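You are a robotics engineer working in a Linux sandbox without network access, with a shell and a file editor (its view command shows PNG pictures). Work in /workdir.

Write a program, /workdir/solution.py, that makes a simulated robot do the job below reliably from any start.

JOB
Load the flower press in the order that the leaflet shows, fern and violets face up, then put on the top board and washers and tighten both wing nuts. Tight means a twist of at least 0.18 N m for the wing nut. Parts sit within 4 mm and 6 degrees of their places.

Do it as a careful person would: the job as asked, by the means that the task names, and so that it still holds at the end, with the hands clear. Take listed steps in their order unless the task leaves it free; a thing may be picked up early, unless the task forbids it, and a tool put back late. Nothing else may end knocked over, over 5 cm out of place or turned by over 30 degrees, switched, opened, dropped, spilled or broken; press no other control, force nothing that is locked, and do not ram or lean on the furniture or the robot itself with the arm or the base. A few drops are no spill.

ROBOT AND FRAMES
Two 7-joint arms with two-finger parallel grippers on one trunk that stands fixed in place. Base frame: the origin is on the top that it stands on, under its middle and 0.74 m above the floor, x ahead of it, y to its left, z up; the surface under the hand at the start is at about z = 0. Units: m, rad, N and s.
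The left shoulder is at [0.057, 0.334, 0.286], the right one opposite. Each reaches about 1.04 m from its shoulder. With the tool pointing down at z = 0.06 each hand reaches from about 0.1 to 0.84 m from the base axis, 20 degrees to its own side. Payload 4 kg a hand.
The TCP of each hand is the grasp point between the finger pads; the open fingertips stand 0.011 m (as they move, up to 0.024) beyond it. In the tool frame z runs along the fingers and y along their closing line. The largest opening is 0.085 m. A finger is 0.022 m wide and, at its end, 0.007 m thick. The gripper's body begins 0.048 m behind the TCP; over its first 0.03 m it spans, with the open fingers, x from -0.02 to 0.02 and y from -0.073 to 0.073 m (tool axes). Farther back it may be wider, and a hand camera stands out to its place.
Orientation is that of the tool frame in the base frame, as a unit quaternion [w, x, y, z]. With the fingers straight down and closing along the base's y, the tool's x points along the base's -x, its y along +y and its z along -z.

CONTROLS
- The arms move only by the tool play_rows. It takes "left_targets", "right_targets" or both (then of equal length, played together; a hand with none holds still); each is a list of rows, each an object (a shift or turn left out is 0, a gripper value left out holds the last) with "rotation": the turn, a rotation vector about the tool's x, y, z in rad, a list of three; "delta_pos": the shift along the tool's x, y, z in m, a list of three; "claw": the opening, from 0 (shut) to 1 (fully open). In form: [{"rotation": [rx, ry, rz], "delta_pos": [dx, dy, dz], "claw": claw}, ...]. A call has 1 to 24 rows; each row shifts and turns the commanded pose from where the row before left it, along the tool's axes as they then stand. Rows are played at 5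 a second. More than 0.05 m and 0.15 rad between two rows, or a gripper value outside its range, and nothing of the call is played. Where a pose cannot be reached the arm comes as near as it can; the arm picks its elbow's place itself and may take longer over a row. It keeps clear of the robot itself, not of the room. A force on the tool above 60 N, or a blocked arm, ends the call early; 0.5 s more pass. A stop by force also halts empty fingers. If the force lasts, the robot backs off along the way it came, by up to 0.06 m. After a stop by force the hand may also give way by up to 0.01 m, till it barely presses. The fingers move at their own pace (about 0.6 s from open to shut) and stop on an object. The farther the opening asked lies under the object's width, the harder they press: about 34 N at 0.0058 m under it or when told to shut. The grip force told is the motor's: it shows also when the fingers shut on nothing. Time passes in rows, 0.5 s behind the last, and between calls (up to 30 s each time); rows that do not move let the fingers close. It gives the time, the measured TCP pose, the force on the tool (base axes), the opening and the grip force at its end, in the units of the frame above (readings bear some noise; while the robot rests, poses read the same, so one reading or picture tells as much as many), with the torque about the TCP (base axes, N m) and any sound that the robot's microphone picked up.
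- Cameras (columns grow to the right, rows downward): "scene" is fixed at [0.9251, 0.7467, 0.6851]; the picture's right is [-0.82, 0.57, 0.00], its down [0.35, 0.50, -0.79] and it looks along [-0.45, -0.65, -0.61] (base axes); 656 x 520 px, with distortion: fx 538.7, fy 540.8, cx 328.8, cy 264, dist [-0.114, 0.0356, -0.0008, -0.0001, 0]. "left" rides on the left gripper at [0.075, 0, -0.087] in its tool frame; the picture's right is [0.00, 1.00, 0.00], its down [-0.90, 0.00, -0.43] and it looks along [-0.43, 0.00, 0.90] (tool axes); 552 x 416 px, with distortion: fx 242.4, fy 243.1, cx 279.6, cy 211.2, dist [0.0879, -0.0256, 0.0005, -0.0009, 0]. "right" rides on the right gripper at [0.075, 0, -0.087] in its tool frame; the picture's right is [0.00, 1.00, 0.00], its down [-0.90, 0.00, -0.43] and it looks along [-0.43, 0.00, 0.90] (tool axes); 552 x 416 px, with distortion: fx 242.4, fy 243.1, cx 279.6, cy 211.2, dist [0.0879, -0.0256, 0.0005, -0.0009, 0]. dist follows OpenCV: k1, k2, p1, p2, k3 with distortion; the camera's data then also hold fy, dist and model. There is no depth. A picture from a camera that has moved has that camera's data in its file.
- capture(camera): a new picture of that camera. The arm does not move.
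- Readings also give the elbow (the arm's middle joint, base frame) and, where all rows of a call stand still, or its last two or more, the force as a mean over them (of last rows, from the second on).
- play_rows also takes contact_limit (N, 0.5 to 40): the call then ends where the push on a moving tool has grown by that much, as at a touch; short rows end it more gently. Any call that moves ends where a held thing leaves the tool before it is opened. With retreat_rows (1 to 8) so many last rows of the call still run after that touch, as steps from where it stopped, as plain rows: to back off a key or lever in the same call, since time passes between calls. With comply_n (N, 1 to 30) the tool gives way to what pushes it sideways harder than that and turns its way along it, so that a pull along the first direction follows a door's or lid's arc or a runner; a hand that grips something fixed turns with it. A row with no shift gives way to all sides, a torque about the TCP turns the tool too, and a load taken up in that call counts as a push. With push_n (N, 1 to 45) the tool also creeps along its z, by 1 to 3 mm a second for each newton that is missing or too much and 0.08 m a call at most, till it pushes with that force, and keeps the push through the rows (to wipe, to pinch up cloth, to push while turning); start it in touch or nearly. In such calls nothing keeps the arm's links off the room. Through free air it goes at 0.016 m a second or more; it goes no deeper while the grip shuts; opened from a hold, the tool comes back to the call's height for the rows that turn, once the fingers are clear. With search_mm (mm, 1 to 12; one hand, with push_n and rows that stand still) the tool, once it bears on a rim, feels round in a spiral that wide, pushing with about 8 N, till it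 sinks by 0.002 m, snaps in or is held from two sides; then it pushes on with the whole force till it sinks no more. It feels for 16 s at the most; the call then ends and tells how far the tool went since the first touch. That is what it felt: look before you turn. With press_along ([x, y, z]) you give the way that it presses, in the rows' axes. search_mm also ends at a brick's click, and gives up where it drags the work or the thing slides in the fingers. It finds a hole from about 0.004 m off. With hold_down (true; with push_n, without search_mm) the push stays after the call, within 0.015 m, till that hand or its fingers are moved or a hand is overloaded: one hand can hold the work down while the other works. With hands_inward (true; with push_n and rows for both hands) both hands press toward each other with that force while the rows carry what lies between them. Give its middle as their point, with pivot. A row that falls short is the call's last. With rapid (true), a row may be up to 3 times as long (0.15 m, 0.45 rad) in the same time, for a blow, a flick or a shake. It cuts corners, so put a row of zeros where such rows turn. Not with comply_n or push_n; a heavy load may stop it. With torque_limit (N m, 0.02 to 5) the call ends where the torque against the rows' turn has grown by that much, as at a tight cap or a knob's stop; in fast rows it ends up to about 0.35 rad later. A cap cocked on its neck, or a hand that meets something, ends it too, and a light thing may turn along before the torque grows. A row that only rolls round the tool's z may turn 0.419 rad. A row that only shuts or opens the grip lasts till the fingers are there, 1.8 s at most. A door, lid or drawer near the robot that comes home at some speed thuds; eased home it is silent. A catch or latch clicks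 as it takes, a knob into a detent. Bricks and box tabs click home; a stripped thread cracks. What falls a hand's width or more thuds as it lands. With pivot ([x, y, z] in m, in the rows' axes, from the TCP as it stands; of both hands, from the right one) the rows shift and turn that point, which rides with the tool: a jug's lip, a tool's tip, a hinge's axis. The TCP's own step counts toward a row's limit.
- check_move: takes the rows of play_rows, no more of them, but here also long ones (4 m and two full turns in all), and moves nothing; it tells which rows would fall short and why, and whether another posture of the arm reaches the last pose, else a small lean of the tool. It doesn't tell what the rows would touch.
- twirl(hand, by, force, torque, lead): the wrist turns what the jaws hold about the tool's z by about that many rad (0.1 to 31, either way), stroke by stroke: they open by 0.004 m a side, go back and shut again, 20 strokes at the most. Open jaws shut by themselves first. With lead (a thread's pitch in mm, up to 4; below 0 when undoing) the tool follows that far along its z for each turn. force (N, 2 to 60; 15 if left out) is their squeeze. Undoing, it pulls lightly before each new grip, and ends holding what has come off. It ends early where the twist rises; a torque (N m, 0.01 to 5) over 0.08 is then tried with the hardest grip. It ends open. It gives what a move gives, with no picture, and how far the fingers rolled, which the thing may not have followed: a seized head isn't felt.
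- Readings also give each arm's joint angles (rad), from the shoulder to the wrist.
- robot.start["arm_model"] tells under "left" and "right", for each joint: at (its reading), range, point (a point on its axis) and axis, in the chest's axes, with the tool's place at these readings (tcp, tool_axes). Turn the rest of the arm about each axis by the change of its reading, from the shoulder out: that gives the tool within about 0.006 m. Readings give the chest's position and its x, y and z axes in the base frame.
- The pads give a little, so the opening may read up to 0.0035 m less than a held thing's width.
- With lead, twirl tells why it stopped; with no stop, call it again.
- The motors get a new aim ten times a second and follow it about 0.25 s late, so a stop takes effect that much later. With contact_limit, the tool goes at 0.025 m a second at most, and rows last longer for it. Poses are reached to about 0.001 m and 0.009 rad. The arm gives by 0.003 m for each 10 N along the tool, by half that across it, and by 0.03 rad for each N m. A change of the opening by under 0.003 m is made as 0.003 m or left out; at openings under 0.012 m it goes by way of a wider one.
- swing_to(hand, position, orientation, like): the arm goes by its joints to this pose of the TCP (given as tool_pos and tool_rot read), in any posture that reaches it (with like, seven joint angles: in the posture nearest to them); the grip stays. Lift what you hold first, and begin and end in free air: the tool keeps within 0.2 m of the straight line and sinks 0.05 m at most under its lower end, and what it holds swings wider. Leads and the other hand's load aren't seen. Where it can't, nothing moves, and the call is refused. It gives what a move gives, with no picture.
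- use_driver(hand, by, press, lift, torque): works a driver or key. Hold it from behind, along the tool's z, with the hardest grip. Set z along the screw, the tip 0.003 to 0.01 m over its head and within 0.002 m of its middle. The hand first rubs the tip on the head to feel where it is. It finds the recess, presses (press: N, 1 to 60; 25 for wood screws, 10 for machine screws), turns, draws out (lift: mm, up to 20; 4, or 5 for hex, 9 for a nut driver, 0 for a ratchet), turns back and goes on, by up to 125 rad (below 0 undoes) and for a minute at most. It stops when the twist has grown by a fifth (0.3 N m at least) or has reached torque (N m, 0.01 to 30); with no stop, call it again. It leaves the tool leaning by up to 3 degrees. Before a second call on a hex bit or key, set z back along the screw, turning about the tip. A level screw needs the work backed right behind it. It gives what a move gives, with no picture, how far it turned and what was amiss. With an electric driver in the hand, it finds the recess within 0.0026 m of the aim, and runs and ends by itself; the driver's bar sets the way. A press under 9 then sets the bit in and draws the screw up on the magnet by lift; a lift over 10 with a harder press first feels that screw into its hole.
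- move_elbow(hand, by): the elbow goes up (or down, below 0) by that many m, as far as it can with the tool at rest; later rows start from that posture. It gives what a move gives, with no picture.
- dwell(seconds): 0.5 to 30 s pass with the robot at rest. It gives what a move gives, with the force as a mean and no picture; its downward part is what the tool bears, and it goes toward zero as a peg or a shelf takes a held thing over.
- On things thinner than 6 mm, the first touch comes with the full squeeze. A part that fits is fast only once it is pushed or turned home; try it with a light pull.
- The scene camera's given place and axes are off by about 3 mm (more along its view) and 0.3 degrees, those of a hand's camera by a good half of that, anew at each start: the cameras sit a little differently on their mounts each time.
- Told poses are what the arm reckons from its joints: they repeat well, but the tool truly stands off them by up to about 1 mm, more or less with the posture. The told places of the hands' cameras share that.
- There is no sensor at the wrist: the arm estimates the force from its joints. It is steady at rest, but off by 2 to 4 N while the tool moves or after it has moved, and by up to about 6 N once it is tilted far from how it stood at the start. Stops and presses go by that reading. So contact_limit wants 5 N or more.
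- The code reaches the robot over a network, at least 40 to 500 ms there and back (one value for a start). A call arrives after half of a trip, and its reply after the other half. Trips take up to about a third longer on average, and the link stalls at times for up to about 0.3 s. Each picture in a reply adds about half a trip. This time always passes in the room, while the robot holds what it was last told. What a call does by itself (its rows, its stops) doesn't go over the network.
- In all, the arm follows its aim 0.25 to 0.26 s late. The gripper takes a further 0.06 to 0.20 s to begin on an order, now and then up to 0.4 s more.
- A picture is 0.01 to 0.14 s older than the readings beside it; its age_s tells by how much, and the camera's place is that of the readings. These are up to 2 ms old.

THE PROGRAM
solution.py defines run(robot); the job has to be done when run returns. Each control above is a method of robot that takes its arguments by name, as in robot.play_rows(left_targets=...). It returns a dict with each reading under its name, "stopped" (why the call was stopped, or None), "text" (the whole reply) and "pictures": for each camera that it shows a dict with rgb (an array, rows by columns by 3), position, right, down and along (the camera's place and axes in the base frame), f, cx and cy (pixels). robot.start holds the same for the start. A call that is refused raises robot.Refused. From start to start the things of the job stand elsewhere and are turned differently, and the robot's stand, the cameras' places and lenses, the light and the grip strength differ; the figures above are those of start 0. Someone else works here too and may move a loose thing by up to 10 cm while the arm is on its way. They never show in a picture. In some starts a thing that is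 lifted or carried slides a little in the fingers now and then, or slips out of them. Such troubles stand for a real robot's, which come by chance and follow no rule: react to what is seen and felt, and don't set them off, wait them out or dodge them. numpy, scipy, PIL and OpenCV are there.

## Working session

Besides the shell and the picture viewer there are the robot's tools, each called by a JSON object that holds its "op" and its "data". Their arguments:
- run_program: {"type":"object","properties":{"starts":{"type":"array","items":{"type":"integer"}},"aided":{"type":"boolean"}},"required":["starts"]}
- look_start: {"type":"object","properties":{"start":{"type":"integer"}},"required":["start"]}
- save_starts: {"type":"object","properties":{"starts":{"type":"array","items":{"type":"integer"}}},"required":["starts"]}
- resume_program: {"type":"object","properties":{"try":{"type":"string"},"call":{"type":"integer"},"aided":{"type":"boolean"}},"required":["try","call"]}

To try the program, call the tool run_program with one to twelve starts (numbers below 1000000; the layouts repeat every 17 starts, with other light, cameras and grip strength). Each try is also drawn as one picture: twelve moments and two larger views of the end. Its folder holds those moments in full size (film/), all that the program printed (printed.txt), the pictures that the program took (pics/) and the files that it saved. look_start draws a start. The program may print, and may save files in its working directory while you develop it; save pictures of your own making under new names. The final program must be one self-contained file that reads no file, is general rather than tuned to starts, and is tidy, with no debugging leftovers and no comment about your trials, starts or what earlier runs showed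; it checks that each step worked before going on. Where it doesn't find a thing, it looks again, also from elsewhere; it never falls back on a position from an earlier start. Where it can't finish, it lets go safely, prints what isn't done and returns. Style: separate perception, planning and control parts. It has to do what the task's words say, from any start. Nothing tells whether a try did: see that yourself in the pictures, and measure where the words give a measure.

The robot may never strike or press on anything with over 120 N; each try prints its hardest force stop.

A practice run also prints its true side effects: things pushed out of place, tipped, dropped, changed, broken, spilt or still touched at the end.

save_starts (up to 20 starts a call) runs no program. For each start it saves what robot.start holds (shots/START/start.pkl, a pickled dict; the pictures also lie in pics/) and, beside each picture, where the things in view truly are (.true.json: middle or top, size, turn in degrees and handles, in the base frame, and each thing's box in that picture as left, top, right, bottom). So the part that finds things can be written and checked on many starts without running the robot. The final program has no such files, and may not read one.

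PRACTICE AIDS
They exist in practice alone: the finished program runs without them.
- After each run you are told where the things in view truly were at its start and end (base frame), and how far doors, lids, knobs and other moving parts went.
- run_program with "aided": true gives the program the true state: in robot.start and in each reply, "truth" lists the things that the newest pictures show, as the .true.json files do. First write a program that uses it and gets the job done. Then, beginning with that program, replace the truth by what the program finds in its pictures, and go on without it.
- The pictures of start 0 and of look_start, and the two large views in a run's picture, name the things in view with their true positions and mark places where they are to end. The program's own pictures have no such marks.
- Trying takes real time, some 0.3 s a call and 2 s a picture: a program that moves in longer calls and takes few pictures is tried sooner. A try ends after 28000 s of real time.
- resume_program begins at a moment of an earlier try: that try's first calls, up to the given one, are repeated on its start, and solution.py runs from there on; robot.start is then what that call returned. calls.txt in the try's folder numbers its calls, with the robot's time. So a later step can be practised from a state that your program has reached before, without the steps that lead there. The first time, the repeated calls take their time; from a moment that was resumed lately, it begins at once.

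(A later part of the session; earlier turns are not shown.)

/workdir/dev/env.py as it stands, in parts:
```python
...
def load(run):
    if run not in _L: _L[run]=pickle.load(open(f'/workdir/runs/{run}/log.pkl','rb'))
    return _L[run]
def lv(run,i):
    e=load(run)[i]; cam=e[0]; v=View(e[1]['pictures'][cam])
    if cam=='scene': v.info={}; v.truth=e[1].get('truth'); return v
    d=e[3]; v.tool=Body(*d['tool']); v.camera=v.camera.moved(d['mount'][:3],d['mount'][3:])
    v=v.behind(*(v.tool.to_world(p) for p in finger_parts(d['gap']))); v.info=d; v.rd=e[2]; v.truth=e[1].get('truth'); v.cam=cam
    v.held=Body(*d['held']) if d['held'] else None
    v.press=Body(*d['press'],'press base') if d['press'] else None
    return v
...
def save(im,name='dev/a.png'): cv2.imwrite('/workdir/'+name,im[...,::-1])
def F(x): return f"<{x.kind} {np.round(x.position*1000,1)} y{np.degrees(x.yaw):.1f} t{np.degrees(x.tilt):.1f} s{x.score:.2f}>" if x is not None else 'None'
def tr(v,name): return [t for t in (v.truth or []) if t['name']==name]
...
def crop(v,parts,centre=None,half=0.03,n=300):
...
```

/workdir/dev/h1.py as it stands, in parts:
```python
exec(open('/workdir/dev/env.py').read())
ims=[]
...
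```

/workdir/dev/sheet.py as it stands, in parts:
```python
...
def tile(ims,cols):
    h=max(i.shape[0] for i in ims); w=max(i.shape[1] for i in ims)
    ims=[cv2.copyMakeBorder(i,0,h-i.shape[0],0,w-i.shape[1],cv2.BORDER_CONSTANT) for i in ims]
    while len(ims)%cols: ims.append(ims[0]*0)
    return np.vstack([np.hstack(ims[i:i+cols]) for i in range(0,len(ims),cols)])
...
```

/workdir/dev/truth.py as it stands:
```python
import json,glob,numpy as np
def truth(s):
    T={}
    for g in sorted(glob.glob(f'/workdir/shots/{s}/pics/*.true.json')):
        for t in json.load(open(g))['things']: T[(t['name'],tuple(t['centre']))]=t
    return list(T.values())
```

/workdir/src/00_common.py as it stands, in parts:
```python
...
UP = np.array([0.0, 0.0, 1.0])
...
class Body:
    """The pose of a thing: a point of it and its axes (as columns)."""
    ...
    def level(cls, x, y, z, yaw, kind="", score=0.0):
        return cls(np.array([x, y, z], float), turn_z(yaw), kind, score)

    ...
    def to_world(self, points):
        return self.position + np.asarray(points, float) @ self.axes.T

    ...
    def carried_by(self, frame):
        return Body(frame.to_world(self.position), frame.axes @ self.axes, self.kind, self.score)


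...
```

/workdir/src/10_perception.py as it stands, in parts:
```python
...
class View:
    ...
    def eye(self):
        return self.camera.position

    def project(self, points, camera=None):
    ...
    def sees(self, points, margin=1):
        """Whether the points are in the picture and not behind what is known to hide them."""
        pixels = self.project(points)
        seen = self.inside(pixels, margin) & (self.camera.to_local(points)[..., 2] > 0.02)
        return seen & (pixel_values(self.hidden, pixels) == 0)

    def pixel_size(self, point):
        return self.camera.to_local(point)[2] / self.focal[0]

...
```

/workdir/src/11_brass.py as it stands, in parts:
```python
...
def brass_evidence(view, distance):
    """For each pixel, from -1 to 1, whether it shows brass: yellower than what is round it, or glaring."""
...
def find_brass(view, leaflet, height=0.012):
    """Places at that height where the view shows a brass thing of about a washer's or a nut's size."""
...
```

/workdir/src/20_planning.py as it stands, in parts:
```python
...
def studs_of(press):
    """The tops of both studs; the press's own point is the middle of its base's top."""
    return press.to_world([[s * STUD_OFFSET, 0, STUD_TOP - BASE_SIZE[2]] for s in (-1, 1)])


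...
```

View /workdir/runs/025_start8/film.png

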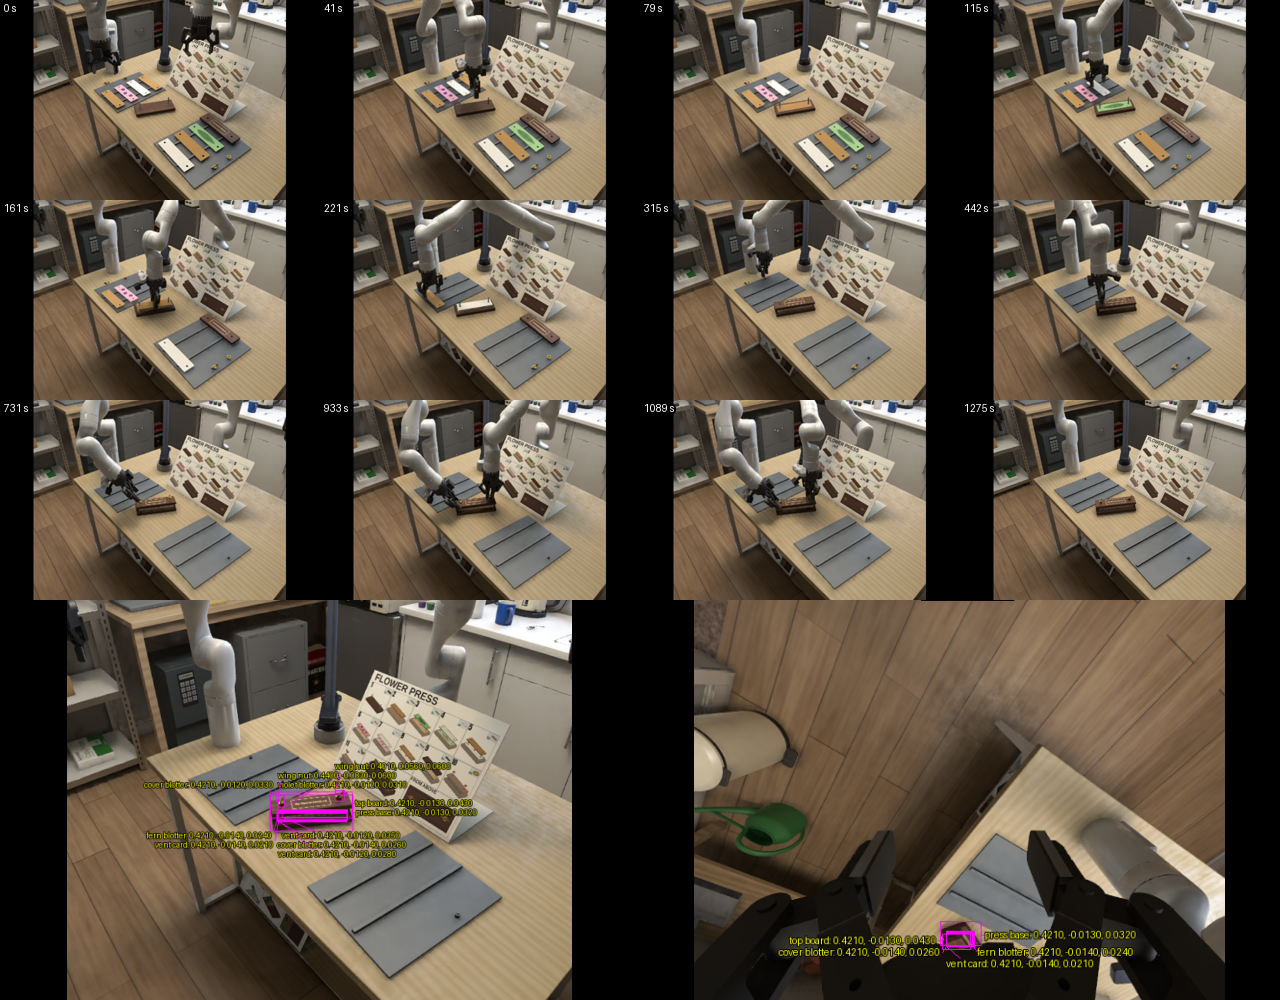

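```bash
cd /workdir && grep -h 'rolled' runs/01[89]*/trace.txt runs/02[0-2]*/trace.txt | cut -c1-140 | head; echo; echo == 8; awk '/@call.*put_on_stud wing nut/{c++} c>=1' runs/025_start8/trace.txt | awk '/@call.*tighten/{exit} 1' | cut -c1-200 | grep -v ' settle\|close_on\| lift\| hold '
```

```text
 591.5 ['stopped', 'text', 'time_s', 'fingers rolled', 'strokes', 'truth', 'pictures'] time_s: 591.5 | left_tool_pos: [0.3865, 0.0746, 0.054
 652.2 ['stopped', 'text', 'time_s', 'fingers rolled', 'strokes', 'truth', 'pictures'] time_s: 652.2 | left_tool_pos: [0.3866, 0.0746, 0.055
 716.5 ['stopped', 'text', 'time_s', 'fingers rolled', 'strokes', 'truth', 'pictures'] time_s: 716.5 | left_tool_pos: [0.3865, 0.0747, 0.055

== 8
 335.3 @call 280 put_on_stud wing nut set()
 338.2 begin  -> Opt(left [ 266.3 -276.7   97. ][45.  0.  0.] c0) 
 339.6 measure_brass left <wing nut [ 216.8 -326.2    3.5] y0.0 t0.0 r0 s1.00> [ 216.8 -326.2   92. ][45.  0.  0.] -> <wing nut [ 224.7 -327.7    7.3] y-92.8 t91.7 r-16 s0.92> 
 343.0 begin  -> Opt(left [ 213.4 -320.2   88.7][70.  34.4  0. ] c65) 
 345.6 lower left [ 213.4 -320.2   28.7][70.  34.4  0. ] -> -0.0005 err [ 0.  -0.3 -0.5][ 0.1  0.1 -0.3] F[-2.1, 1.4, -2.9]
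 350.5 sweep left [ 213.4 -320.2   28.7][70.  34.4  0. ] [ 159.9 -300.7   28.7][70.  34.4  0. ] -> None 
 351.8 begin  -> Opt(left [ 202.  -226.8   83.1][75.  20.1  0. ] c14) 
 353.2 measure_brass left <wing nut [ 187.2 -314.     7.3] y-92.8 t91.7 r-16 s0.92> [ 184.5 -292.    83.1][75.  20.1  0. ] -> <wing nut [ 186.2 -322.5   10.1] y-89.3 t110.8 r-1 s0.90> 
 358.1 begin  -> Opt(left [ 137.7 -263.   102.2][-179.3  -10.     0. ] c128) 
 359.5 measure_brass left <wing nut [ 186.2 -322.5   10.1] y-89.3 t110.8 r-1 s0.90> [ 181.9 -322.5   89.5][-179.3  -10.     0. ] -> <wing nut [ 186.6 -322.7   10.9] y-89.4 t118.3 r-1 s0.93> 
 364.2 lower left [ 168.8 -322.9   25.5][-179.4  -10.     0. ] -> -0.0006 err [ 0.1  0.1 -0.6][-0.  -0.2  0.1] F[-0.9, 0.5, -3.0]
 367.1 shut left 0.0360 -> None gap 0.0359 F 23.5 [ 168.9 -322.9   25.3][180.6 -10.2   0.1]
 368.1 watch_held left -> (V59,0.0004) <wing nut [19.9  0.5 11. ] y89.9 t51.5 r0 s0.92> p-128.5
 371.4 begin  -> Opt(left [ 315.8 -188.1   94.3][260.  -38.5   0. ] c61) 
 375.1 lower left [ 315.8 -188.1   33.3][260.  -38.5   0. ] -> 0.0009 err [-0.4  0.1  0.9][-0.1  0.  -0.2] F[-1.2, 0.3, 1.1]
 377.9 set_down left [ 315.8 -188.1   34.3][260.  -38.5   0. ] -> None 
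 377.9 put_aside left -> None 
 381.4 begin  -> Opt(left [ 248.4 -169.7   98.2][165.   0.   0.] c0) 
 382.8 measure_brass left <wing nut [ 317.5 -179.5   13.3] y-10.1 t90.0 r-0 s0.92> [ 316.  -187.9   93.2][165.   0.   0.] -> <wing nut [ 318.4 -180.6   13.4] y-8.8 t92.0 r-18 s0.92> 
 387.1 lower left [ 319.9 -189.5   32.6][-189.4   -8.9    0. ] -> -0.0001 err [ 0.1  0.4 -0.1][ 0.1 -0.   0.1] F[-2.7, 1.1, -2.5]
 390.0 shut left 0.0170 -> None gap 0.0167 F 21.2 [ 320.1 -189.    32.8][170.8  -9.    0.1]
 393.9 begin  -> Opt(left [ 597.  -122.   110.3][-174.     6.1  -44.5] c16) 
 397.2 begin  -> Opt(right [ 600.  -200.2  158.8][ 90.  -45.8   0. ] c0) 
 397.2 watch_held left -> (V62,0.0005) <wing nut [-0.3 -8.6 19.7] y0.0 t90.0 r9 s0.92> p166.3
 403.6 shut right 0.0360 -> None gap 0.0359 F 24.3 [ 599.7 -151.2  109.5][-270.1  -45.9   -0. ]
 403.6 take_over right [ 599.9 -150.5  109.8][ 89.8 -45.8  -0.1] 0.0360 -> None 
 407.0 hand_over left -> right 
 418.6 begin  -> Opt(right [427.  -18.1 115. ][-70.   0.   0.] c0) 
 418.6 watch_held right -> (V63,0.0011) <wing nut [ 0.1  0.5 29.2] y-89.9 t180.0 r-0 s0.93> p-0.1
 418.6 measure_press V63 -> True <press base [425.6 -18.4  20. ] y109.8 t0.0 r0 s1.00>
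 420.0 watch_held right -> (V64,0.0002) <wing nut [ 0.   0.4 29.2] y-89.9 t179.7 r-0 s0.91> p-0.1
 420.0 pinpoint_stud V64 0 True -> <washer [450.8 -86.2  48.2] y109.8 t0.0 r0 s0.94> <press base [426.4 -18.4  20. ] y109.8 t0.0 r0 s1.00>
 421.2 watch_held right -> (V65,0.0004) <wing nut [ 0.3  0.7 29.4] y-89.9 t178.8 r-0 s0.92> p-0.1
 424.0 lower right [450.2 -86.7  84.4][-70.2  -0.1  -0. ] -> 0.0055 err [1.1 0.3 5.5][-0.1 -0.1  0.1] F[0.7, -0.3, -0.7]
 424.0     play_rows None 
 441.8 feel_round right -> None [443.8 -81.1  83.3][-70.9  -0.4   0.3] F[-2.8, -3.0, 3.3]
 441.8 watch_held right -> (V66,0.0011) <wing nut [-0.3 -0.2 29. ] y-89.9 t178.7 r-0 s0.64> p-0.1
 445.4 seen_on_stud (V67) wing nut 0 -> None 
 445.4 !! put_on_stud False wing nut set() Trouble the wing nut is not on its stud
 446.8 begin  -> Opt(right [426.4 -18.4 115. ][289.8   0.    0. ] c0) 
 446.8 measure_press V68 -> False <press base [422.3 -11.8  20. ] y106.9 t0.0 r0 s1.00>
 448.2 begin  -> Opt(right [422.3 -11.8 115. ][286.9   0.    0. ] c0) 
 448.2 measure_press V69 -> True <press base [422.3 -11.8  20. ] y106.9 t0.0 r0 s1.00>
 448.2 seen_on_stud (V69) wing nut 0 -> <wing nut [443.3 -81.3  55.2] y-158.1 t0.0 r0 s0.76> 
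 448.2 seen_on_stud (V69) wing nut 1 -> None 
 448.2 put_on_stud True wing nut set() -> None ======
 448.2 @call 364 put_on_stud wing nut {0}
 457.2 begin  -> Opt(left [696.7 310.2  88.1][135.   20.1   0. ] c14) 
 458.6 measure_brass left <wing nut [760.2 246.7   3.5] y0.0 t0.0 r0 s1.00> [744.4 262.5  88.1][135.   20.1   0. ] -> <wing nut [759.1 246.7   6. ] y-49.5 t0.0 r0 s0.84> 
 463.5 begin  -> Opt(left [742.8 311.6 110.9][ 40.5 -10.    0. ] c28) 
 464.9 measure_brass left <wing nut [759.1 246.7   6. ] y-49.5 t0.0 r0 s0.84> [748.7 237.8  98.2][ 40.5 -10.    0. ] -> <wing nut [759.6 247.1   6. ] y131.0 t0.0 r0 s0.81> 
 471.1 lower left [757.8 245.5  34.2][ 41. -10.   0.] -> -0.0005 err [ 0.3  0.1 -0.5][0.1 0.1 0. ] F[0.0, 2.1, -1.4]
 473.9 shut left 0.0360 -> None gap 0.0359 F 23.8 [757.6 245.7  33.5][ 40.7 -10.    0. ]
 478.0 begin  -> Opt(left [422.3 -11.8 115. ][106.5   0.    0. ] c0) 
 478.0 watch_held left -> (V74,0.0004) <wing nut [ 2.4  0.4 27.6] y89.7 t170.0 r-0 s0.92> p-10.0
 478.0 measure_press V74 -> True <press base [423.7 -11.8  20. ] y107.0 t0.0 r0 s1.00>
 479.4 watch_held left -> (V75,0.0002) <wing nut [ 2.6  0.5 27.7] y89.7 t170.0 r-0 s0.95> p-10.0
 479.4 pinpoint_stud V75 1 True -> <washer [402.5  57.4  48.2] y107.0 t0.0 r0 s0.94> <press base [423.6 -11.5  20. ] y107.0 t0.0 r0 s1.00>
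 481.3 watch_held left -> (V76,0.0001) <wing nut [ 2.7  0.5 27.7] y89.7 t170.0 r-0 s0.93> p-10.0
 485.2 lower left [403.6  55.4  82.8][106.7 -10.    0. ] -> 0.0008 err [-0.5  0.3  0.8][0.1 0.  0.1] F[0.9, 1.7, -0.3]
 485.2 watch_held left -> (V77,0.0001) <wing nut [ 2.6  0.5 27.7] y89.7 t170.0 r-0 s0.92> p-10.0
 488.4 seen_on_stud (V78) wing nut 1 -> <wing nut [402.6  57.5  56. ] y-163.7 t0.0 r0 s0.71> 
 488.4 put_on_stud False wing nut {0} -> None ======
```

```bash
cd /workdir && echo == 3; awk '/@call.*put_on_stud wing nut/{c++} c>=2' runs/025_start3/trace.txt | cut -c1-210 | grep -v ' settle\|close_on\| lift\| hold ' | head -n 40
```

```text
== 3
 455.5 @call 334 put_on_stud wing nut {1}
 460.5 note_brass V -> (<washer [ 88.6 188.3  11.2] y0.0 t0.0 r0 s0.92>) 
 460.5 !! begin  NoWay no arm can get there
 460.5 !! put_on_stud False wing nut {1} NoWay no arm can get there
 466.2 begin  -> Opt(right [450.5 -20.2 115. ][90.3  0.   0. ] c0) 
 466.2 measure_press V65 -> True <press base [451.3 -20.8  20. ] y90.1 t0.0 r0 s1.00>
 466.2 seen_on_stud (V65) wing nut 0 -> None 
 470.6 note_brass V -> () 
 474.9 begin  -> Opt(right [450.  -40.7 287.4][90.  11.5  0. ] c2) 
 474.9 note_brass V67 -> () 
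 478.7 begin  -> Opt(right [235.2 -20.3 287.4][150.   11.5   0. ] c2) 
 478.7 note_brass V68 -> () 
 483.1 begin  -> Opt(right [671.2   0.  288.8][180.   25.2   0. ] c3) 
 483.1 note_brass V69 -> () 
 486.4 begin  -> Opt(right [ 490.7 -320.   287.4][180.   11.5   0. ] c2) 
 486.4 note_brass V70 -> () 
 491.4 begin  -> Opt(right [435.6 295.1 288.8][240.   25.2   0. ] c3) 
 491.4 note_brass V71 -> (<wing nut [722.4 385.5   3.5] y0.0 t0.0 r0 s0.57>,<washer [242.6 635.7  11.2] y0.0 t0.0 r0 s0.44>,<washer [270.3 609.8  11.2] y0.0 t0.0 r0 s0.42>,<washer [224.7 624.8  11.2] y0.0 t0.0 
 502.1 begin  -> Opt(left [661.7 420.5  97. ][150.   0.   0.] c0) 
 502.1 !! measure_brass left <wing nut [722.4 385.5   3.5] y0.0 t0.0 r0 s0.57> [722.4 385.5  92. ][150.   0.   0.] NotThere no brass part lies where one was expected
 507.4 begin  -> Opt(left [179.7 535.6  97. ][270.   0.   0.] c0) 
 507.4 !! measure_brass left <washer [179.7 605.6  11.2] y0.0 t0.0 r0 s0.66> [179.7 605.6  92. ][270.   0.   0.] NotThere no brass part lies where one was expected
 510.4 begin  -> Opt(left [220.8 560.3  97. ][225.   0.   0.] c0) 
 510.4 !! measure_brass left <washer [270.3 609.8  11.2] y0.0 t0.0 r0 s0.42> [270.3 609.8  92. ][225.   0.   0.] NotThere no brass part lies where one was expected
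 512.4 begin  -> Opt(left [182.  600.7  97. ][210.   0.   0.] c0) 
 512.4 !! measure_brass left <washer [242.6 635.7  11.2] y0.0 t0.0 r0 s0.44> [242.6 635.7  92. ][210.   0.   0.] NotThere no brass part lies where one was expected
 514.8 begin  -> Opt(left [154.7 624.8  97. ][180.   0.   0.] c0) 
 514.8 !! measure_brass left <washer [224.7 624.8  11.2] y0.0 t0.0 r0 s0.41> [224.7 624.8  92. ][180.   0.   0.] NotThere no brass part lies where one was expected
 521.0 begin  -> Opt(right [ 235.2 -340.3  287.4][150.   11.5   0. ] c2) 
 521.0 note_brass V77 -> () 
 524.5 begin  -> Opt(right [ 671.2 -320.   288.8][180.   25.2   0. ] c3) 
 524.5 note_brass V78 -> () 
 529.6 begin  -> Opt(right [214.4 295.1 288.8][300.   25.2   0. ] c3) 
 529.6 note_brass V79 -> (<washer [ 44.7 594.9  11.2] y0.0 t0.0 r0 s0.50>) 
 539.9 begin  -> Opt(left [ 33.9 554.6 116.8][255.  -20.1   0. ] c14) 
 542.7 !! measure_brass left <washer [ 44.7 594.9  11.2] y0.0 t0.0 r0 s0.50> [ 50.4 616.5  88.1][255.  -20.1   0. ] NotThere no brass part lies where one was expected
 547.5 begin  -> Opt(left [675.1 334.4 288.8][150.   25.2   0. ] c3) 
 547.5 note_brass V82 -> () 
 547.5 !! put_on_stud True wing nut {1} Trouble it is nowhere to be seen
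 551.1 begin  -> Opt(left [451.3 -20.8 115. ][90.1  0.   0. ] c0) 
```

```bash
cd /workdir && grep -n 'note_brass' runs/025_start3/trace.txt | head -n 3 | cut -c1-400; cat > dev/h2.py <<'EOF'
exec(open('/workdir/dev/env.py').read())
run='025_start3'; ims=[]; P=np.array([0.497,0.387,0.016])
for i,e in enumerate(load(run)):
    v=lv(run,i)
    if v.sees(P[None],20)[0] and len(ims)<16 and i>35:
        d=(v.eye[2]-0.012)/max(-v.camera.axes[2,2],0.5); ev=brass_evidence(v,d); c=v.project(P)
        n=int(0.03/v.pixel_size(P)); a=cv2.getRectSubPix(v.rgb.astype(np.uint8),(2*n,2*n),tuple(map(float,c))); b=cv2.getRectSubPix(ev.astype(np.float32),(2*n,2*n),tuple(map(float,c)))
        a=cv2.resize(a,(200,200),interpolation=cv2.INTER_CUBIC); b=cv2.resize(np.uint8(127*(b+1)),(200,200),interpolation=cv2.INTER_NEAREST)
        cv2.putText(a,f'{i} {e[0]}',(2,14),0,0.5,(255,255,255)); ims+= [a,np.dstack([b]*3)]
        print(i,e[0],v.cast,[F(s) for s in find_brass(v,None) if np.linalg.norm(s.position-P)<0.04])
save(tile(ims,6))
EOF
python3 dev/h2.py
```

```text
153: 311.9 note_brass V38 -> (<washer [291.5 598.6  11.2] y0.0 t0.0 r0 s0.47>,<washer [247.6 613.4  11.2] y0.0 t0.0 r0 s0.44>,<washer [259.2 587.   11.2] y0.0 t0.0 r0 s0.46>,<washer [275.  578.4  11.2] y0.0 t0.0 r0 s0.59>,<washer [240.  589.5  11.2] y0.0 t0.0 r0 s0.54>,<washer [205.2 594.1  11.2] y0.0 t0.0 r0 s0.73>,<washer [223.1 582.9  11.2] y0.0 t0.0 r0 s0.61>,<washer [500.6 387.7  11.2] y0.0 t
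155: 317.0 note_brass V39 -> (<wing nut [ 517.  -399.8    3.5] y0.0 t0.0 r0 s0.98>,<washer [ 414.6 -393.8   11.2] y0.0 t0.0 r0 s1.00>,<washer [ 100.9 -223.8   11.2] y0.0 t0.0 r0 s0.50>) 
227: 460.5 note_brass V -> (<washer [ 88.6 188.3  11.2] y0.0 t0.0 r0 s0.92>) 
38 right [-0.03 -0.01  0.  ] ['<washer [500.6 387.7  11.2] y0.0 t0.0 s1.00>']
48 left [-0.01 -0.02  0.11] ['<wing nut [498.8 388.6   3.5] y0.0 t0.0 s0.98>']
58 right [-0.03 -0.02 -0.04] ['<wing nut [503.  399.6   3.5] y0.0 t0.0 s0.97>']
64 scene [-0.02 -0.04  0.25] ['<washer [500.9 387.6  11.2] y0.0 t0.0 s1.00>']
66 scene [-0.02 -0.04  0.25] ['<washer [500.8 387.6  11.2] y0.0 t0.0 s1.00>']
71 right [-0.03 -0.02 -0.02] ['<washer [500.1 387.9  11.2] y0.0 t0.0 s1.00>']
79 right [-0.04 -0.04  0.06] ['<washer [501.1 387.5  11.2] y0.0 t0.0 s1.00>']
84 scene [-0.02 -0.04  0.25] ['<washer [500.9 387.6  11.2] y0.0 t0.0 s1.00>']
```

View /workdir/dev/a.png

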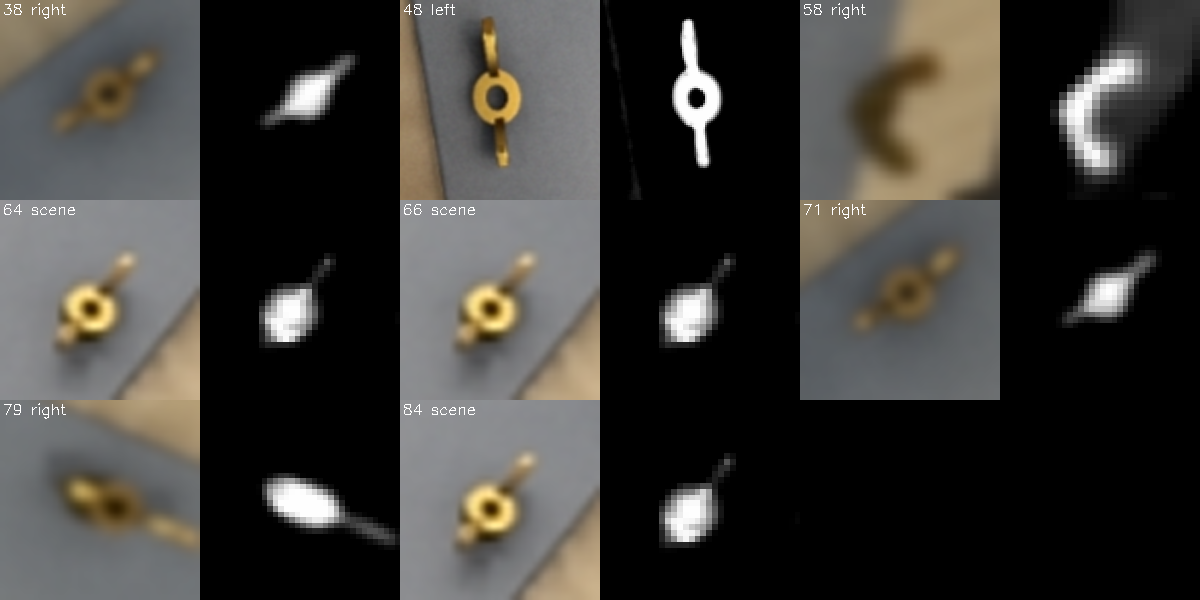

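```bash
cd /workdir && grep -n -B4 -A3 'passed its limit' runs/025_start3/trace.txt | cut -c1-220 | head -n 14; echo == 9; awk '/left the tool/{c++} c>=1' runs/025_start9/trace.txt | cut -c1-200 | grep -v ' settle\|close_on\| lift\| hold ' | head -n 24; echo ...;  awk '/@call.*put_on_stud washer/{c++} c>=1' runs/025_start9/trace.txt | cut -c1-200 | grep -v ' settle\|close_on\| lift\| hold \|begin' | head -n 100
```

```text
287- 613.6 begin  -> Opt(left [172.9 636.2  97. ][180.   0.   0.] c0) 
288- 613.6 !! measure_brass left <washer [242.9 636.2  11.2] y0.0 t0.0 r0 s0.46> [242.9 636.2  92. ][180.   0.   0.] NotThere no brass part lies where one was expected
289- 616.1 !! begin  Trouble the left arm was stopped: it fell short
290- 616.1 !! put_on_stud True wing nut {1} Trouble the left arm was stopped: it fell short
291: 617.0     stop stopped in row 2 (left hand): the force on the tool passed its limit at 69 N (the readings are from after the stop); the commanded pose is now the mea
292: 618.4 !! begin  Trouble the left arm was stopped: stopped in row 2 (left hand): the force on the tool passed its limit at 69 N (the readings are from after the stop); the commanded pose is now the measured one
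293: 618.4 !! put_on_stud True wing nut {1} Trouble the left arm was stopped: stopped in row 2 (left hand): the force on the tool passed its limit at 69 N (the readings are from after the stop); the commanded pose is now
294- 623.3 !! begin  Trouble the left arm was stopped: it fell short
295- 623.3 !! put_on_stud True wing nut {1} Trouble the left arm was stopped: it fell short
296- 625.1 begin  -> Opt(left [449.9 -20.8 115. ][90.4  0.   0. ] c0) 
== 9
 202.5     stop stopped in row 5 (left hand): the held thing left the tool; the commanded pose is now the measured one
 204.2 !! begin  Trouble the cover blotter slipped out of the left hand
 204.2 !! load_layer False cover blotter Trouble the cover blotter slipped out of the left hand
 206.0 begin  -> Opt(left [450.6  80.8 115. ][270.2   0.    0. ] c0) 
 206.0 measure_press V26 -> True <press base [450.7  80.8  20. ] y90.3 t0.0 r0 s1.00>
 206.0 measure_press V26 -> True <press base [450.7  80.8  20. ] y90.3 t0.0 r0 s1.00>
 206.0 note_stacked V26 cover blotter -> False 
 214.9 begin  -> Opt(right [ 402.9 -151.1  113.5][71.1  0.  -0. ] c15) 
 214.9 measure_layer right <cover blotter [ 412.6 -122.7   14. ] y71.1 t0.0 r0 s0.98> -> <cover blotter [ 418.7 -115.6   17.1] y71.1 t0.0 r0 s1.00> 
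 219.4 lower right [ 413.8 -129.8   39. ][71.1  0.  -0. ] -> 0.0000 err [0.1 0.2 0. ][-0.1  0.1 -0.2] F[0.9, -0.9, 0.6]
 222.2 lower right [ 413.8 -129.8   28.5][71.1  0.  -0. ] -> 0.0028 err [0.6 0.3 2.8][-0.1  0.1 -0.3] F[-0.6, -1.8, 0.8]
 230.2 shut right 0.0500 -> None gap 0.0 F 23.5 [ 415.2 -128.8   39.5][-288.7   -0.3    0.2]
 233.3 !! load_layer True cover blotter Trouble the fingers did not shut on it squarely
 237.6 begin  -> Opt(right [450.7  80.8 115. ][90.3  0.   0. ] c0) 
 237.6 measure_press V29 -> True <press base [451.3  76.9  20. ] y90.1 t0.0 r0 s1.00>
 237.6 measure_press V29 -> True <press base [451.3  76.9  20. ] y90.1 t0.0 r0 s1.00>
 237.6 note_stacked V29 cover blotter -> False 
 247.8 begin  -> Opt(right [ 409.3 -152.   113.5][71.3  0.  -0. ] c15) 
 247.8 measure_layer right <cover blotter [ 418.9 -123.6   14. ] y71.3 t0.0 r0 s1.00> -> <cover blotter [ 424.7 -116.9   17.1] y71.3 t0.0 r0 s1.00> 
 252.5 lower right [ 419.9 -131.1   39. ][71.3  0.  -0. ] -> -0.0003 err [-0.2 -0.2 -0.3][-0.1  0.2  0. ] F[0.4, -1.4, -0.4]
 255.1 lower right [ 419.9 -131.1   28. ][71.3  0.  -0. ] -> 0.0020 err [ 0.3 -0.6  2. ][-0.   0.  -0.2] F[0.8, -0.9, 4.3]
 268.3 shut right 0.0500 -> None gap 0.0 F 24.0 [ 420.7 -129.7   38.8][-288.4   -0.1    0.1]
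 271.5 !! load_layer True cover blotter Trouble the fingers did not shut on it squarely
 275.0 begin  -> Opt(right [451.3  76.9 115. ][90.1  0.   0. ] c0) 
...
 374.8 @call 282 put_on_stud washer set()
 380.2 measure_brass left <washer [431.6 460.2  11.2] y0.0 t0.0 r0 s0.95> [431.6 460.2  92. ][300.   0.   0.] -> <washer [431.7 460.3  14.2] y-0.0 t0.0 r0 s0.87> 
 385.4 lower left [431.7 460.3  33.8][-60.   0.  -0.] -> 0.0002 err [ 0.2 -0.4  0.2][-0.2 -0.1  0.1] F[0.4, 0.4, 0.9]
 388.8 shut left 0.0180 -> None gap 0.0168 F 33.7 [431.9 460.1  33.9][300.   -0.1   0.1]
 398.4 watch_held left -> (V50,0.0005) <washer [-0.1  0.  19.4] y-180.0 t179.4 r0 s0.96> p-0.1
 398.4 measure_press V50 -> True <press base [451.   81.8  20. ] y90.5 t0.0 r0 s1.00>
 400.8 watch_held left -> (V51,0.0002) <washer [ 0.  -0.  19.5] y-180.0 t180.0 r0 s0.94> p-0.1
 400.8 pinpoint_stud V51 1 False -> <stud [450.4 152.9  64. ] y90.5 t0.0 r0 s0.84> <press base [451.   80.9  20. ] y90.5 t0.0 r0 s1.00>
 402.8 watch_held left -> (V52,0.0005) <washer [-0.4 -0.1 19.2] y-180.0 t179.7 r0 s0.86> p-0.1
 407.6 lower left [450.2 152.5  72.9][90.5 -0.1  0.1] -> -0.0003 err [-0.2  1.  -0.3][-0.2 -0.   0.1] F[0.9, -1.3, -0.6]
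 407.6 watch_held left -> (V53,0.0003) <washer [-0.4  0.1 19.2] y-180.0 t180.0 r0 s0.74> p-0.1
 410.9 seen_on_stud (V54) washer 1 -> <washer [451.2 153.3  48. ] y90.5 t0.0 r0 s0.71> 
 410.9 put_on_stud False washer set() -> None ======
 410.9 @call 312 put_on_stud washer {1}
 415.4 measure_brass left <washer [ 429.4 -295.7   11.2] y0.0 t0.0 r0 s1.00> [ 429.4 -273.4   88.1][90.  20.1  0. ] -> <washer [ 429.9 -291.5   14.2] y-0.0 t0.0 r0 s0.89> 
 427.2 measure_brass right <washer [ 429.9 -291.5   14.2] y-0.0 t0.0 r0 s0.89> [ 429.9 -291.5   98.8][-165.    0.   -0.] -> <washer [ 429.8 -294.3   14.2] y-0.0 t0.0 r0 s0.88> 
 431.7 lower right [ 429.8 -294.3   33.8][-165.    0.   -0.] -> 0.0001 err [ 0.  -0.5  0.1][-0.1  0.   0. ] F[0.5, -0.5, -0.1]
 435.0 shut right 0.0180 -> None gap 0.0164 F 29.5 [ 429.8 -294.8   34. ][-165.1    0.    -0. ]
 439.8 watch_held right -> (V59,0.0010) <washer [-0.7  0.  19.2] y180.0 t179.3 r0 s0.96> p0.0
 439.8 measure_press V59 -> True <press base [451.6  80.9  20. ] y90.4 t0.0 r0 s1.00>
 441.4 watch_held right -> (V60,0.0003) <washer [-0.5  0.1 19.4] y-180.0 t179.2 r-0 s0.95> p-0.0
 441.4 pinpoint_stud V60 0 False -> <stud [452.3   7.   64. ] y90.4 t0.0 r0 s0.84> <press base [451.9  79.   20. ] y90.4 t0.0 r0 s1.00>
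 443.4 watch_held right -> (V61,0.0005) <washer [-0.9  0.1 19.1] y-180.0 t179.2 r-0 s0.92> p-0.0
 446.3 lower right [452.3   7.9  72.7][-89.6  -0.    0. ] -> 0.0086 err [ 0.3 -0.4  8.6][ 0.   0.2 -0. ] F[0.1, -1.3, -0.3]
 446.3     play_rows None 
 464.7 feel_round right -> None [448.6  -0.2  71.7][-89.7   0.1  -0.6] F[4.3, 1.3, 2.7]
 464.7 watch_held right -> (V62,0.0005) <washer [-0.5  0.1 19.4] y-180.0 t178.5 r0 s0.78> p0.0
 468.5 seen_on_stud (V63) washer 0 -> None 
 468.5 !! put_on_stud False washer {1} Trouble the washer is not on its stud
 470.8 measure_press V64 -> False <press base [453.9  74.   20. ] y86.2 t0.0 r0 s1.00>
 473.1 measure_press V65 -> True <press base [454.2  74.1  20. ] y86.1 t0.0 r0 s1.00>
 473.1 seen_on_stud (V65) washer 0 -> <washer [448.9   0.5  50.2] y86.1 t0.0 r0 s0.75> 
 473.1 put_on_stud True washer {1} -> None ======
 473.1 @call 352 put_on_stud wing nut set()
 478.5 measure_brass right <wing nut [ 470.7 -331.6    3.5] y0.0 t0.0 r0 s1.00> [ 470.7 -331.6   92. ][165.   0.   0.] -> <wing nut [ 478.9 -336.5    7.3] y-115.6 t88.2 r-20 s0.90> 
 485.1 measure_brass right <wing nut [ 478.9 -336.5    7.3] y-115.6 t88.2 r-20 s0.90> [ 458.8 -359.4   88.5][ 65.1 -20.4   0. ] -> <wing nut [ 477.6 -336.5    7.1] y64.8 t91.3 r9 s0.84> 
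 490.3 lower right [ 468.6 -335.7   29.1][64.5 -9.4  0. ] -> -0.0007 err [-0.4  0.2 -0.7][-0.2 -0.  -0.3] F[-0.4, -0.4, 0.3]
 493.2 shut right 0.0170 -> None gap 0.0168 F 29.6 [ 467.5 -336.    28.5][-295.6   -9.4   -0.3]
 502.9 watch_held right -> (V70,0.0006) <wing nut [-0.4 -9.1 21.8] y180.0 t90.0 r0 s0.88> p-27.1
 511.7 shut left 0.0360 -> None gap 0.0359 F 33.9 [ 399.8 -151.2  109.2][269.7 -45.4  -0.3]
 511.7 take_over left [ 400.3 -151.   108.9][-90.  -45.6   0. ] 0.0360 -> None 
 516.0 hand_over right -> left 
 524.9 watch_held left -> (V71,0.0013) <wing nut [ 0.3 -1.3 28.5] y89.8 t179.4 r0 s0.89> p0.2
 524.9 measure_press V71 -> True <press base [453.7  74.9  20. ] y86.3 t0.0 r0 s1.00>
 526.5 watch_held left -> (V72,0.0005) <wing nut [ 0.5 -0.9 28.6] y89.8 t178.7 r0 s0.85> p0.1
 526.5 pinpoint_stud V72 1 True -> <washer [457.9 146.   48.2] y86.3 t0.0 r0 s0.96> <press base [453.3  74.2  20. ] y86.3 t0.0 r0 s1.00>
 527.7 watch_held left -> (V73,0.0008) <wing nut [ 0.7 -1.7 28.8] y89.8 t178.6 r0 s0.91> p0.2
 530.8 lower left [456.4 147.   83.8][86.1  0.1 -0.1] -> 0.0044 err [ 0.3 -0.1  4.4][-0.1 -0.1 -0.1] F[0.1, -0.3, -0.3]
 530.8 watch_held left -> (V74,0.0007) <wing nut [ 0.4 -1.1 28.5] y89.8 t178.4 r0 s0.90> p0.2
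 534.2 seen_on_stud (V75) wing nut 1 -> None 
 534.2 !! put_on_stud False wing nut set() Trouble the wing nut is not on its stud
 535.7 measure_press V76 -> True <press base [453.7  75.   20. ] y86.2 t0.0 r0 s1.00>
 535.7 seen_on_stud (V76) wing nut 0 -> None 
 535.7 seen_on_stud (V76) wing nut 1 -> None 
 542.1 measure_brass left <wing nut [391.3 482.    3.5] y0.0 t0.0 r0 s0.98> [391.3 482.   92. ][225.   0.   0.] -> <wing nut [392.  490.1   5.2] y-9.4 t80.1 r0 s0.92> 
 547.7 lower left [389.7 486.8  25.7][190.   0.   0.] -> -0.0005 err [-0.2  0.  -0.5][ 0.1  0.  -0. ] F[0.4, -0.7, 0.2]
 552.2 sweep left [389.7 486.8  25.7][190.   0.   0.] [382.4 528.1  25.7][190.   0.   0.] -> None 
 555.1 measure_brass left <wing nut [386.9 519.1   5.2] y-9.4 t80.1 r0 s0.92> [385.5 510.8  86.7][195.   0.   0.] -> <wing nut [385.5 510.    7. ] y-7.1 t85.0 r-17 s0.90> 
 561.8 lower left [379.9 503.1  22.1][250.  -17.2   0. ] -> 0.0001 err [-0.2 -0.1  0.1][-0.  -0.1  0. ] F[1.2, 0.4, 2.2]
 565.9 sweep left [379.9 503.1  22.1][250.  -17.2   0. ] [349.8 514.   22.1][250.  -17.2   0. ] -> None 
 569.3 measure_brass left <wing nut [364.4 517.6   7. ] y-7.1 t85.0 r-17 s0.90> [363.6 509.2  87.7][225.   0.   0.] -> <wing nut [366.1 513.5   7. ] y-2.6 t85.0 r-14 s0.88> 
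 574.6 measure_brass left <wing nut [366.1 513.5   7. ] y-2.6 t85.0 r-14 s0.88> [385.6 504.6  90.3][-181.3  -13.5    0. ] -> <wing nut [366.8 513.1   7. ] y-3.7 t88.3 r-13 s0.92> 
 580.1 lower left [370.6 504.4  27. ][-183.4  -12.9    0. ] -> -0.0003 err [-0.  -0.4 -0.3][ 0.1  0.2 -0. ] F[-0.3, 1.4, 2.2]
 583.4 shut left 0.0170 -> None gap 0.0172 F 34.2 [370.9 504.5  26.6][176.3 -12.6   0.1]
 592.4 watch_held left -> (V85,0.0006) <wing nut [-0.3 -9.1 19.9] y-0.0 t90.0 r0 s0.92> p-41.0
 601.8 shut right 0.0360 -> None gap 0.0359 F 33.2 [399.9 150.9 109.6][-269.9  -45.9    0.3]
 601.8 take_over right [400.2 150.8 109.7][ 89.8 -45.8  -0.1] 0.0360 -> None 
 605.2 hand_over left -> right 
 615.1 watch_held right -> (V86,0.0013) <wing nut [ 1.  -0.3 29. ] y-89.8 t179.0 r0 s0.90> p-0.0
 615.1 measure_press V86 -> True <press base [454.   73.9  20. ] y86.1 t0.0 r0 s1.00>
 616.7 watch_held right -> (V87,0.0001) <wing nut [ 1.1 -0.3 29.1] y-89.8 t178.7 r0 s0.87> p-0.0
 616.7 pinpoint_stud V87 0 True -> <washer [448.8  -0.3  48.2] y86.1 t0.0 r0 s0.87> <press base [453.7  71.5  20. ] y86.1 t0.0 r0 s1.00>
 617.9 watch_held right -> (V88,0.0002) <wing nut [ 1.2 -0.5 29.1] y-89.8 t178.6 r0 s0.88> p-0.0
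 621.0 lower right [449.3  -1.5  84.1][-93.7  -0.    0.2] -> 0.0047 err [0.1 0.4 4.7][-0.1 -0.1  0.1] F[-0.7, -1.4, 1.4]
 621.0 watch_held right -> (V89,0.0003) <wing nut [ 1.  -0.8 29. ] y-89.8 t178.6 r0 s0.88> p-0.0
 624.6 seen_on_stud (V90) wing nut 0 -> None 
 624.6 !! put_on_stud True wing nut set() Trouble the wing nut is not on its stud
 627.0 measure_press V91 -> True <press base [454.2  74.   20. ] y86.1 t0.0 r0 s0.98>
 627.0 seen_on_stud (V91) wing nut 0 -> None 
 627.0 seen_on_stud (V91) wing nut 1 -> None 
 638.3 !! measure_brass left <wing nut [714.2 527.8   3.5] y0.0 t0.0 r0 s0.46> [714.2 527.8  92. ][165.   0.   0.] NotThere no brass part lies where one was expected
 642.8 note_brass V -> (<washer [  11.4 -522.3   11.2] y0.0 t0.0 r0 s0.73>,<washer [ 88.3 208.5  11.2] y0.0 t0.0 r0 s0.67>) 
 642.8 !! put_on_stud True wing nut set() NoWay no arm can get there
 648.3 measure_press V95 -> True <press base [453.7  75.   20. ] y86.2 t0.0 r0 s0.99>
 648.3 seen_on_stud (V95) wing nut 0 -> None 
 648.3 seen_on_stud (V95) wing nut 1 -> None 
 652.4 note_brass V -> (<washer [-100.   323.4   11.2] y0.0 t0.0 r0 s0.87>,<washer [490.6 166.   11.2] y0.0 t0.0 r0 s0.53>) 
 659.3 !! measure_brass left <washer [490.6 166.   11.2] y0.0 t0.0 r0 s0.53> [490.6 166.   92. ][90.  0.  0.] NotThere no brass part lies where one was expected
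 670.4 !! measure_brass left <washer [-100.   323.4   11.2] y0.0 t0.0 r0 s0.87> [-122.3  323.4   88.1][  0.  -20.1   0. ] NotThere no brass part lies where one was expected
 670.4     move_elbow None 
 682.3 note_brass V100 -> () 
 682.3     move_elbow None 
 688.3 note_brass V101 -> () 
 691.4 note_brass V102 -> () 
 695.5 note_brass V103 -> () 
 700.2 note_brass V104 -> (<wing nut [565.  683.6   3.5] y0.0 t0.0 r0 s0.62>) 
 703.5 !! measure_brass left <wing nut [565.  683.6   3.5] y0.0 t0.0 r0 s0.62> [565.  683.6  92. ][285.   0.   0.] NotThere no brass part lies where one was expected
 707.8 note_brass V106 -> (<wing nut [210.3 683.5   3.5] y0.0 t0.0 r0 s0.52>,<washer [194.6 694.9  11.2] y0.0 t0.0 r0 s0.45>,<washer [169.  693.7  11.2] y0.0 t0.0 r0 s0.51>,<washer [168.9 676.   11.2]
 707.8 !! put_on_stud True wing nut set() NoWay no arm can get there
 712.1 measure_press V107 -> True <press base [453.8  75.8  20. ] y86.2 t0.0 r0 s0.98>
```

```bash
cd /workdir && cat > dev/h3.py <<'EOF'
exec(open('/workdir/dev/env.py').read())
ims=[]
for run,ids in (('025_start9',(73,74,75,88,89,90,61,62)),('025_start8',(65,66,76,77))):
    for i in ids:
        v=lv(run,i); kind=v.held.kind if v.held else 'wing nut'
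        t=min(tr(v,kind),key=lambda t:np.linalg.norm(np.array(t['centre'])-v.tool.position)); b=tr(v,'press base')[0]
        est=v.held.carried_by(v.tool) if v.held else None
        P=Body.level(*b['centre'][:2],0.02,np.radians(b['yaw'])); st=min(studs_of(P),key=lambda s:np.linalg.norm(s-t['centre']))
        print(run,i,v.cam,'true',np.array(t['centre'])*1000,t['yaw'],t.get('tilt'),'est',est and est.to_world(0.0095*UP*(kind!='washer'))*1000,'stud',st*1000,'tool',v.tool.position*1000, v.rd[v.cam+'_wrist_force'])
        ims.append(crop(v,[],np.array(t['centre']),0.035,280))
save(tile(ims,4))
EOF
python3 dev/h3.py
```

```text
025_start9 73 left true [457. 143.  82.] -10.0 3 est [458.12 145.46  78.56] stud [458.02 145.82  64.  ] tool [457.32 146.05  97.71] [-0.3, 1.2, -0.6]
025_start9 74 left true [457. 144.  72.] -10.0 3 est [458.35 145.95  69.29] stud [458.02 145.82  64.  ] tool [456.79 146.82  88.59] [0.1, -0.3, -0.3]
025_start9 75 left true [449. 124.  54.] -35.0 117 est None stud [458.02 145.82  64.  ] tool [456.54 147.73 115.21] [0.0, 0.1, 1.4]
025_start9 88 right true [449.   4.  81.] 173.0 2 est [448.76  -0.38  77.84] stud [447.98   2.18  64.  ] tool [449.12  -1.43  97.39] [0.0, -0.8, -1.3]
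025_start9 89 right true [449.   4.  73.] 173.0 2 est [449.13   0.07  69.13] stud [447.98   2.18  64.  ] tool [449.62  -1.08  88.75] [-0.7, -1.4, 1.4]
025_start9 90 right true [460.  21.  54.] 147.0 117 est None stud [447.98   2.18  64.  ] tool [448.46  -1.14 115.69] [-0.4, 0.1, -0.7]
025_start9 61 right true [452.   9.  70.] 158.0 0 est [452.32   7.54  68.96] stud [451.   9.  64.] tool [452.24   7.95  88.38] [0.9, -2.0, -1.0]
025_start9 62 right true [448.   1.  53.] 158.0 0 est [448.84  -0.98  52.66] stud [447.98   2.18  64.  ] tool [448.61  -0.13  71.78] [4.3, 1.3, 2.7]
025_start8 65 right true [451. -85.  79.] -159.0 0 est [450.34 -86.3   77.76] stud [451.63 -85.66  64.  ] tool [449.99 -86.38  97.48] [1.7, 0.2, -0.6]
025_start8 66 right true [445. -80.  66.] -160.0 0 est [444.57 -80.58  63.62] stud [445.05 -79.85  64.  ] tool [444.13 -80.94  83.52] [-2.8, -3.0, 3.3]
025_start8 76 left true [404.  56.  78.] -164.0 0 est [403.64  56.7   78.42] stud [401.95  57.85  64.  ] tool [404.75  54.55  96.6 ] [-1.1, 0.7, -0.7]
025_start8 77 left true [402.  57.  66.] -164.0 0 est [402.21  57.54  65.71] stud [401.95  57.85  64.  ] tool [403.28  55.54  83.98] [0.9, 1.7, -0.3]
```

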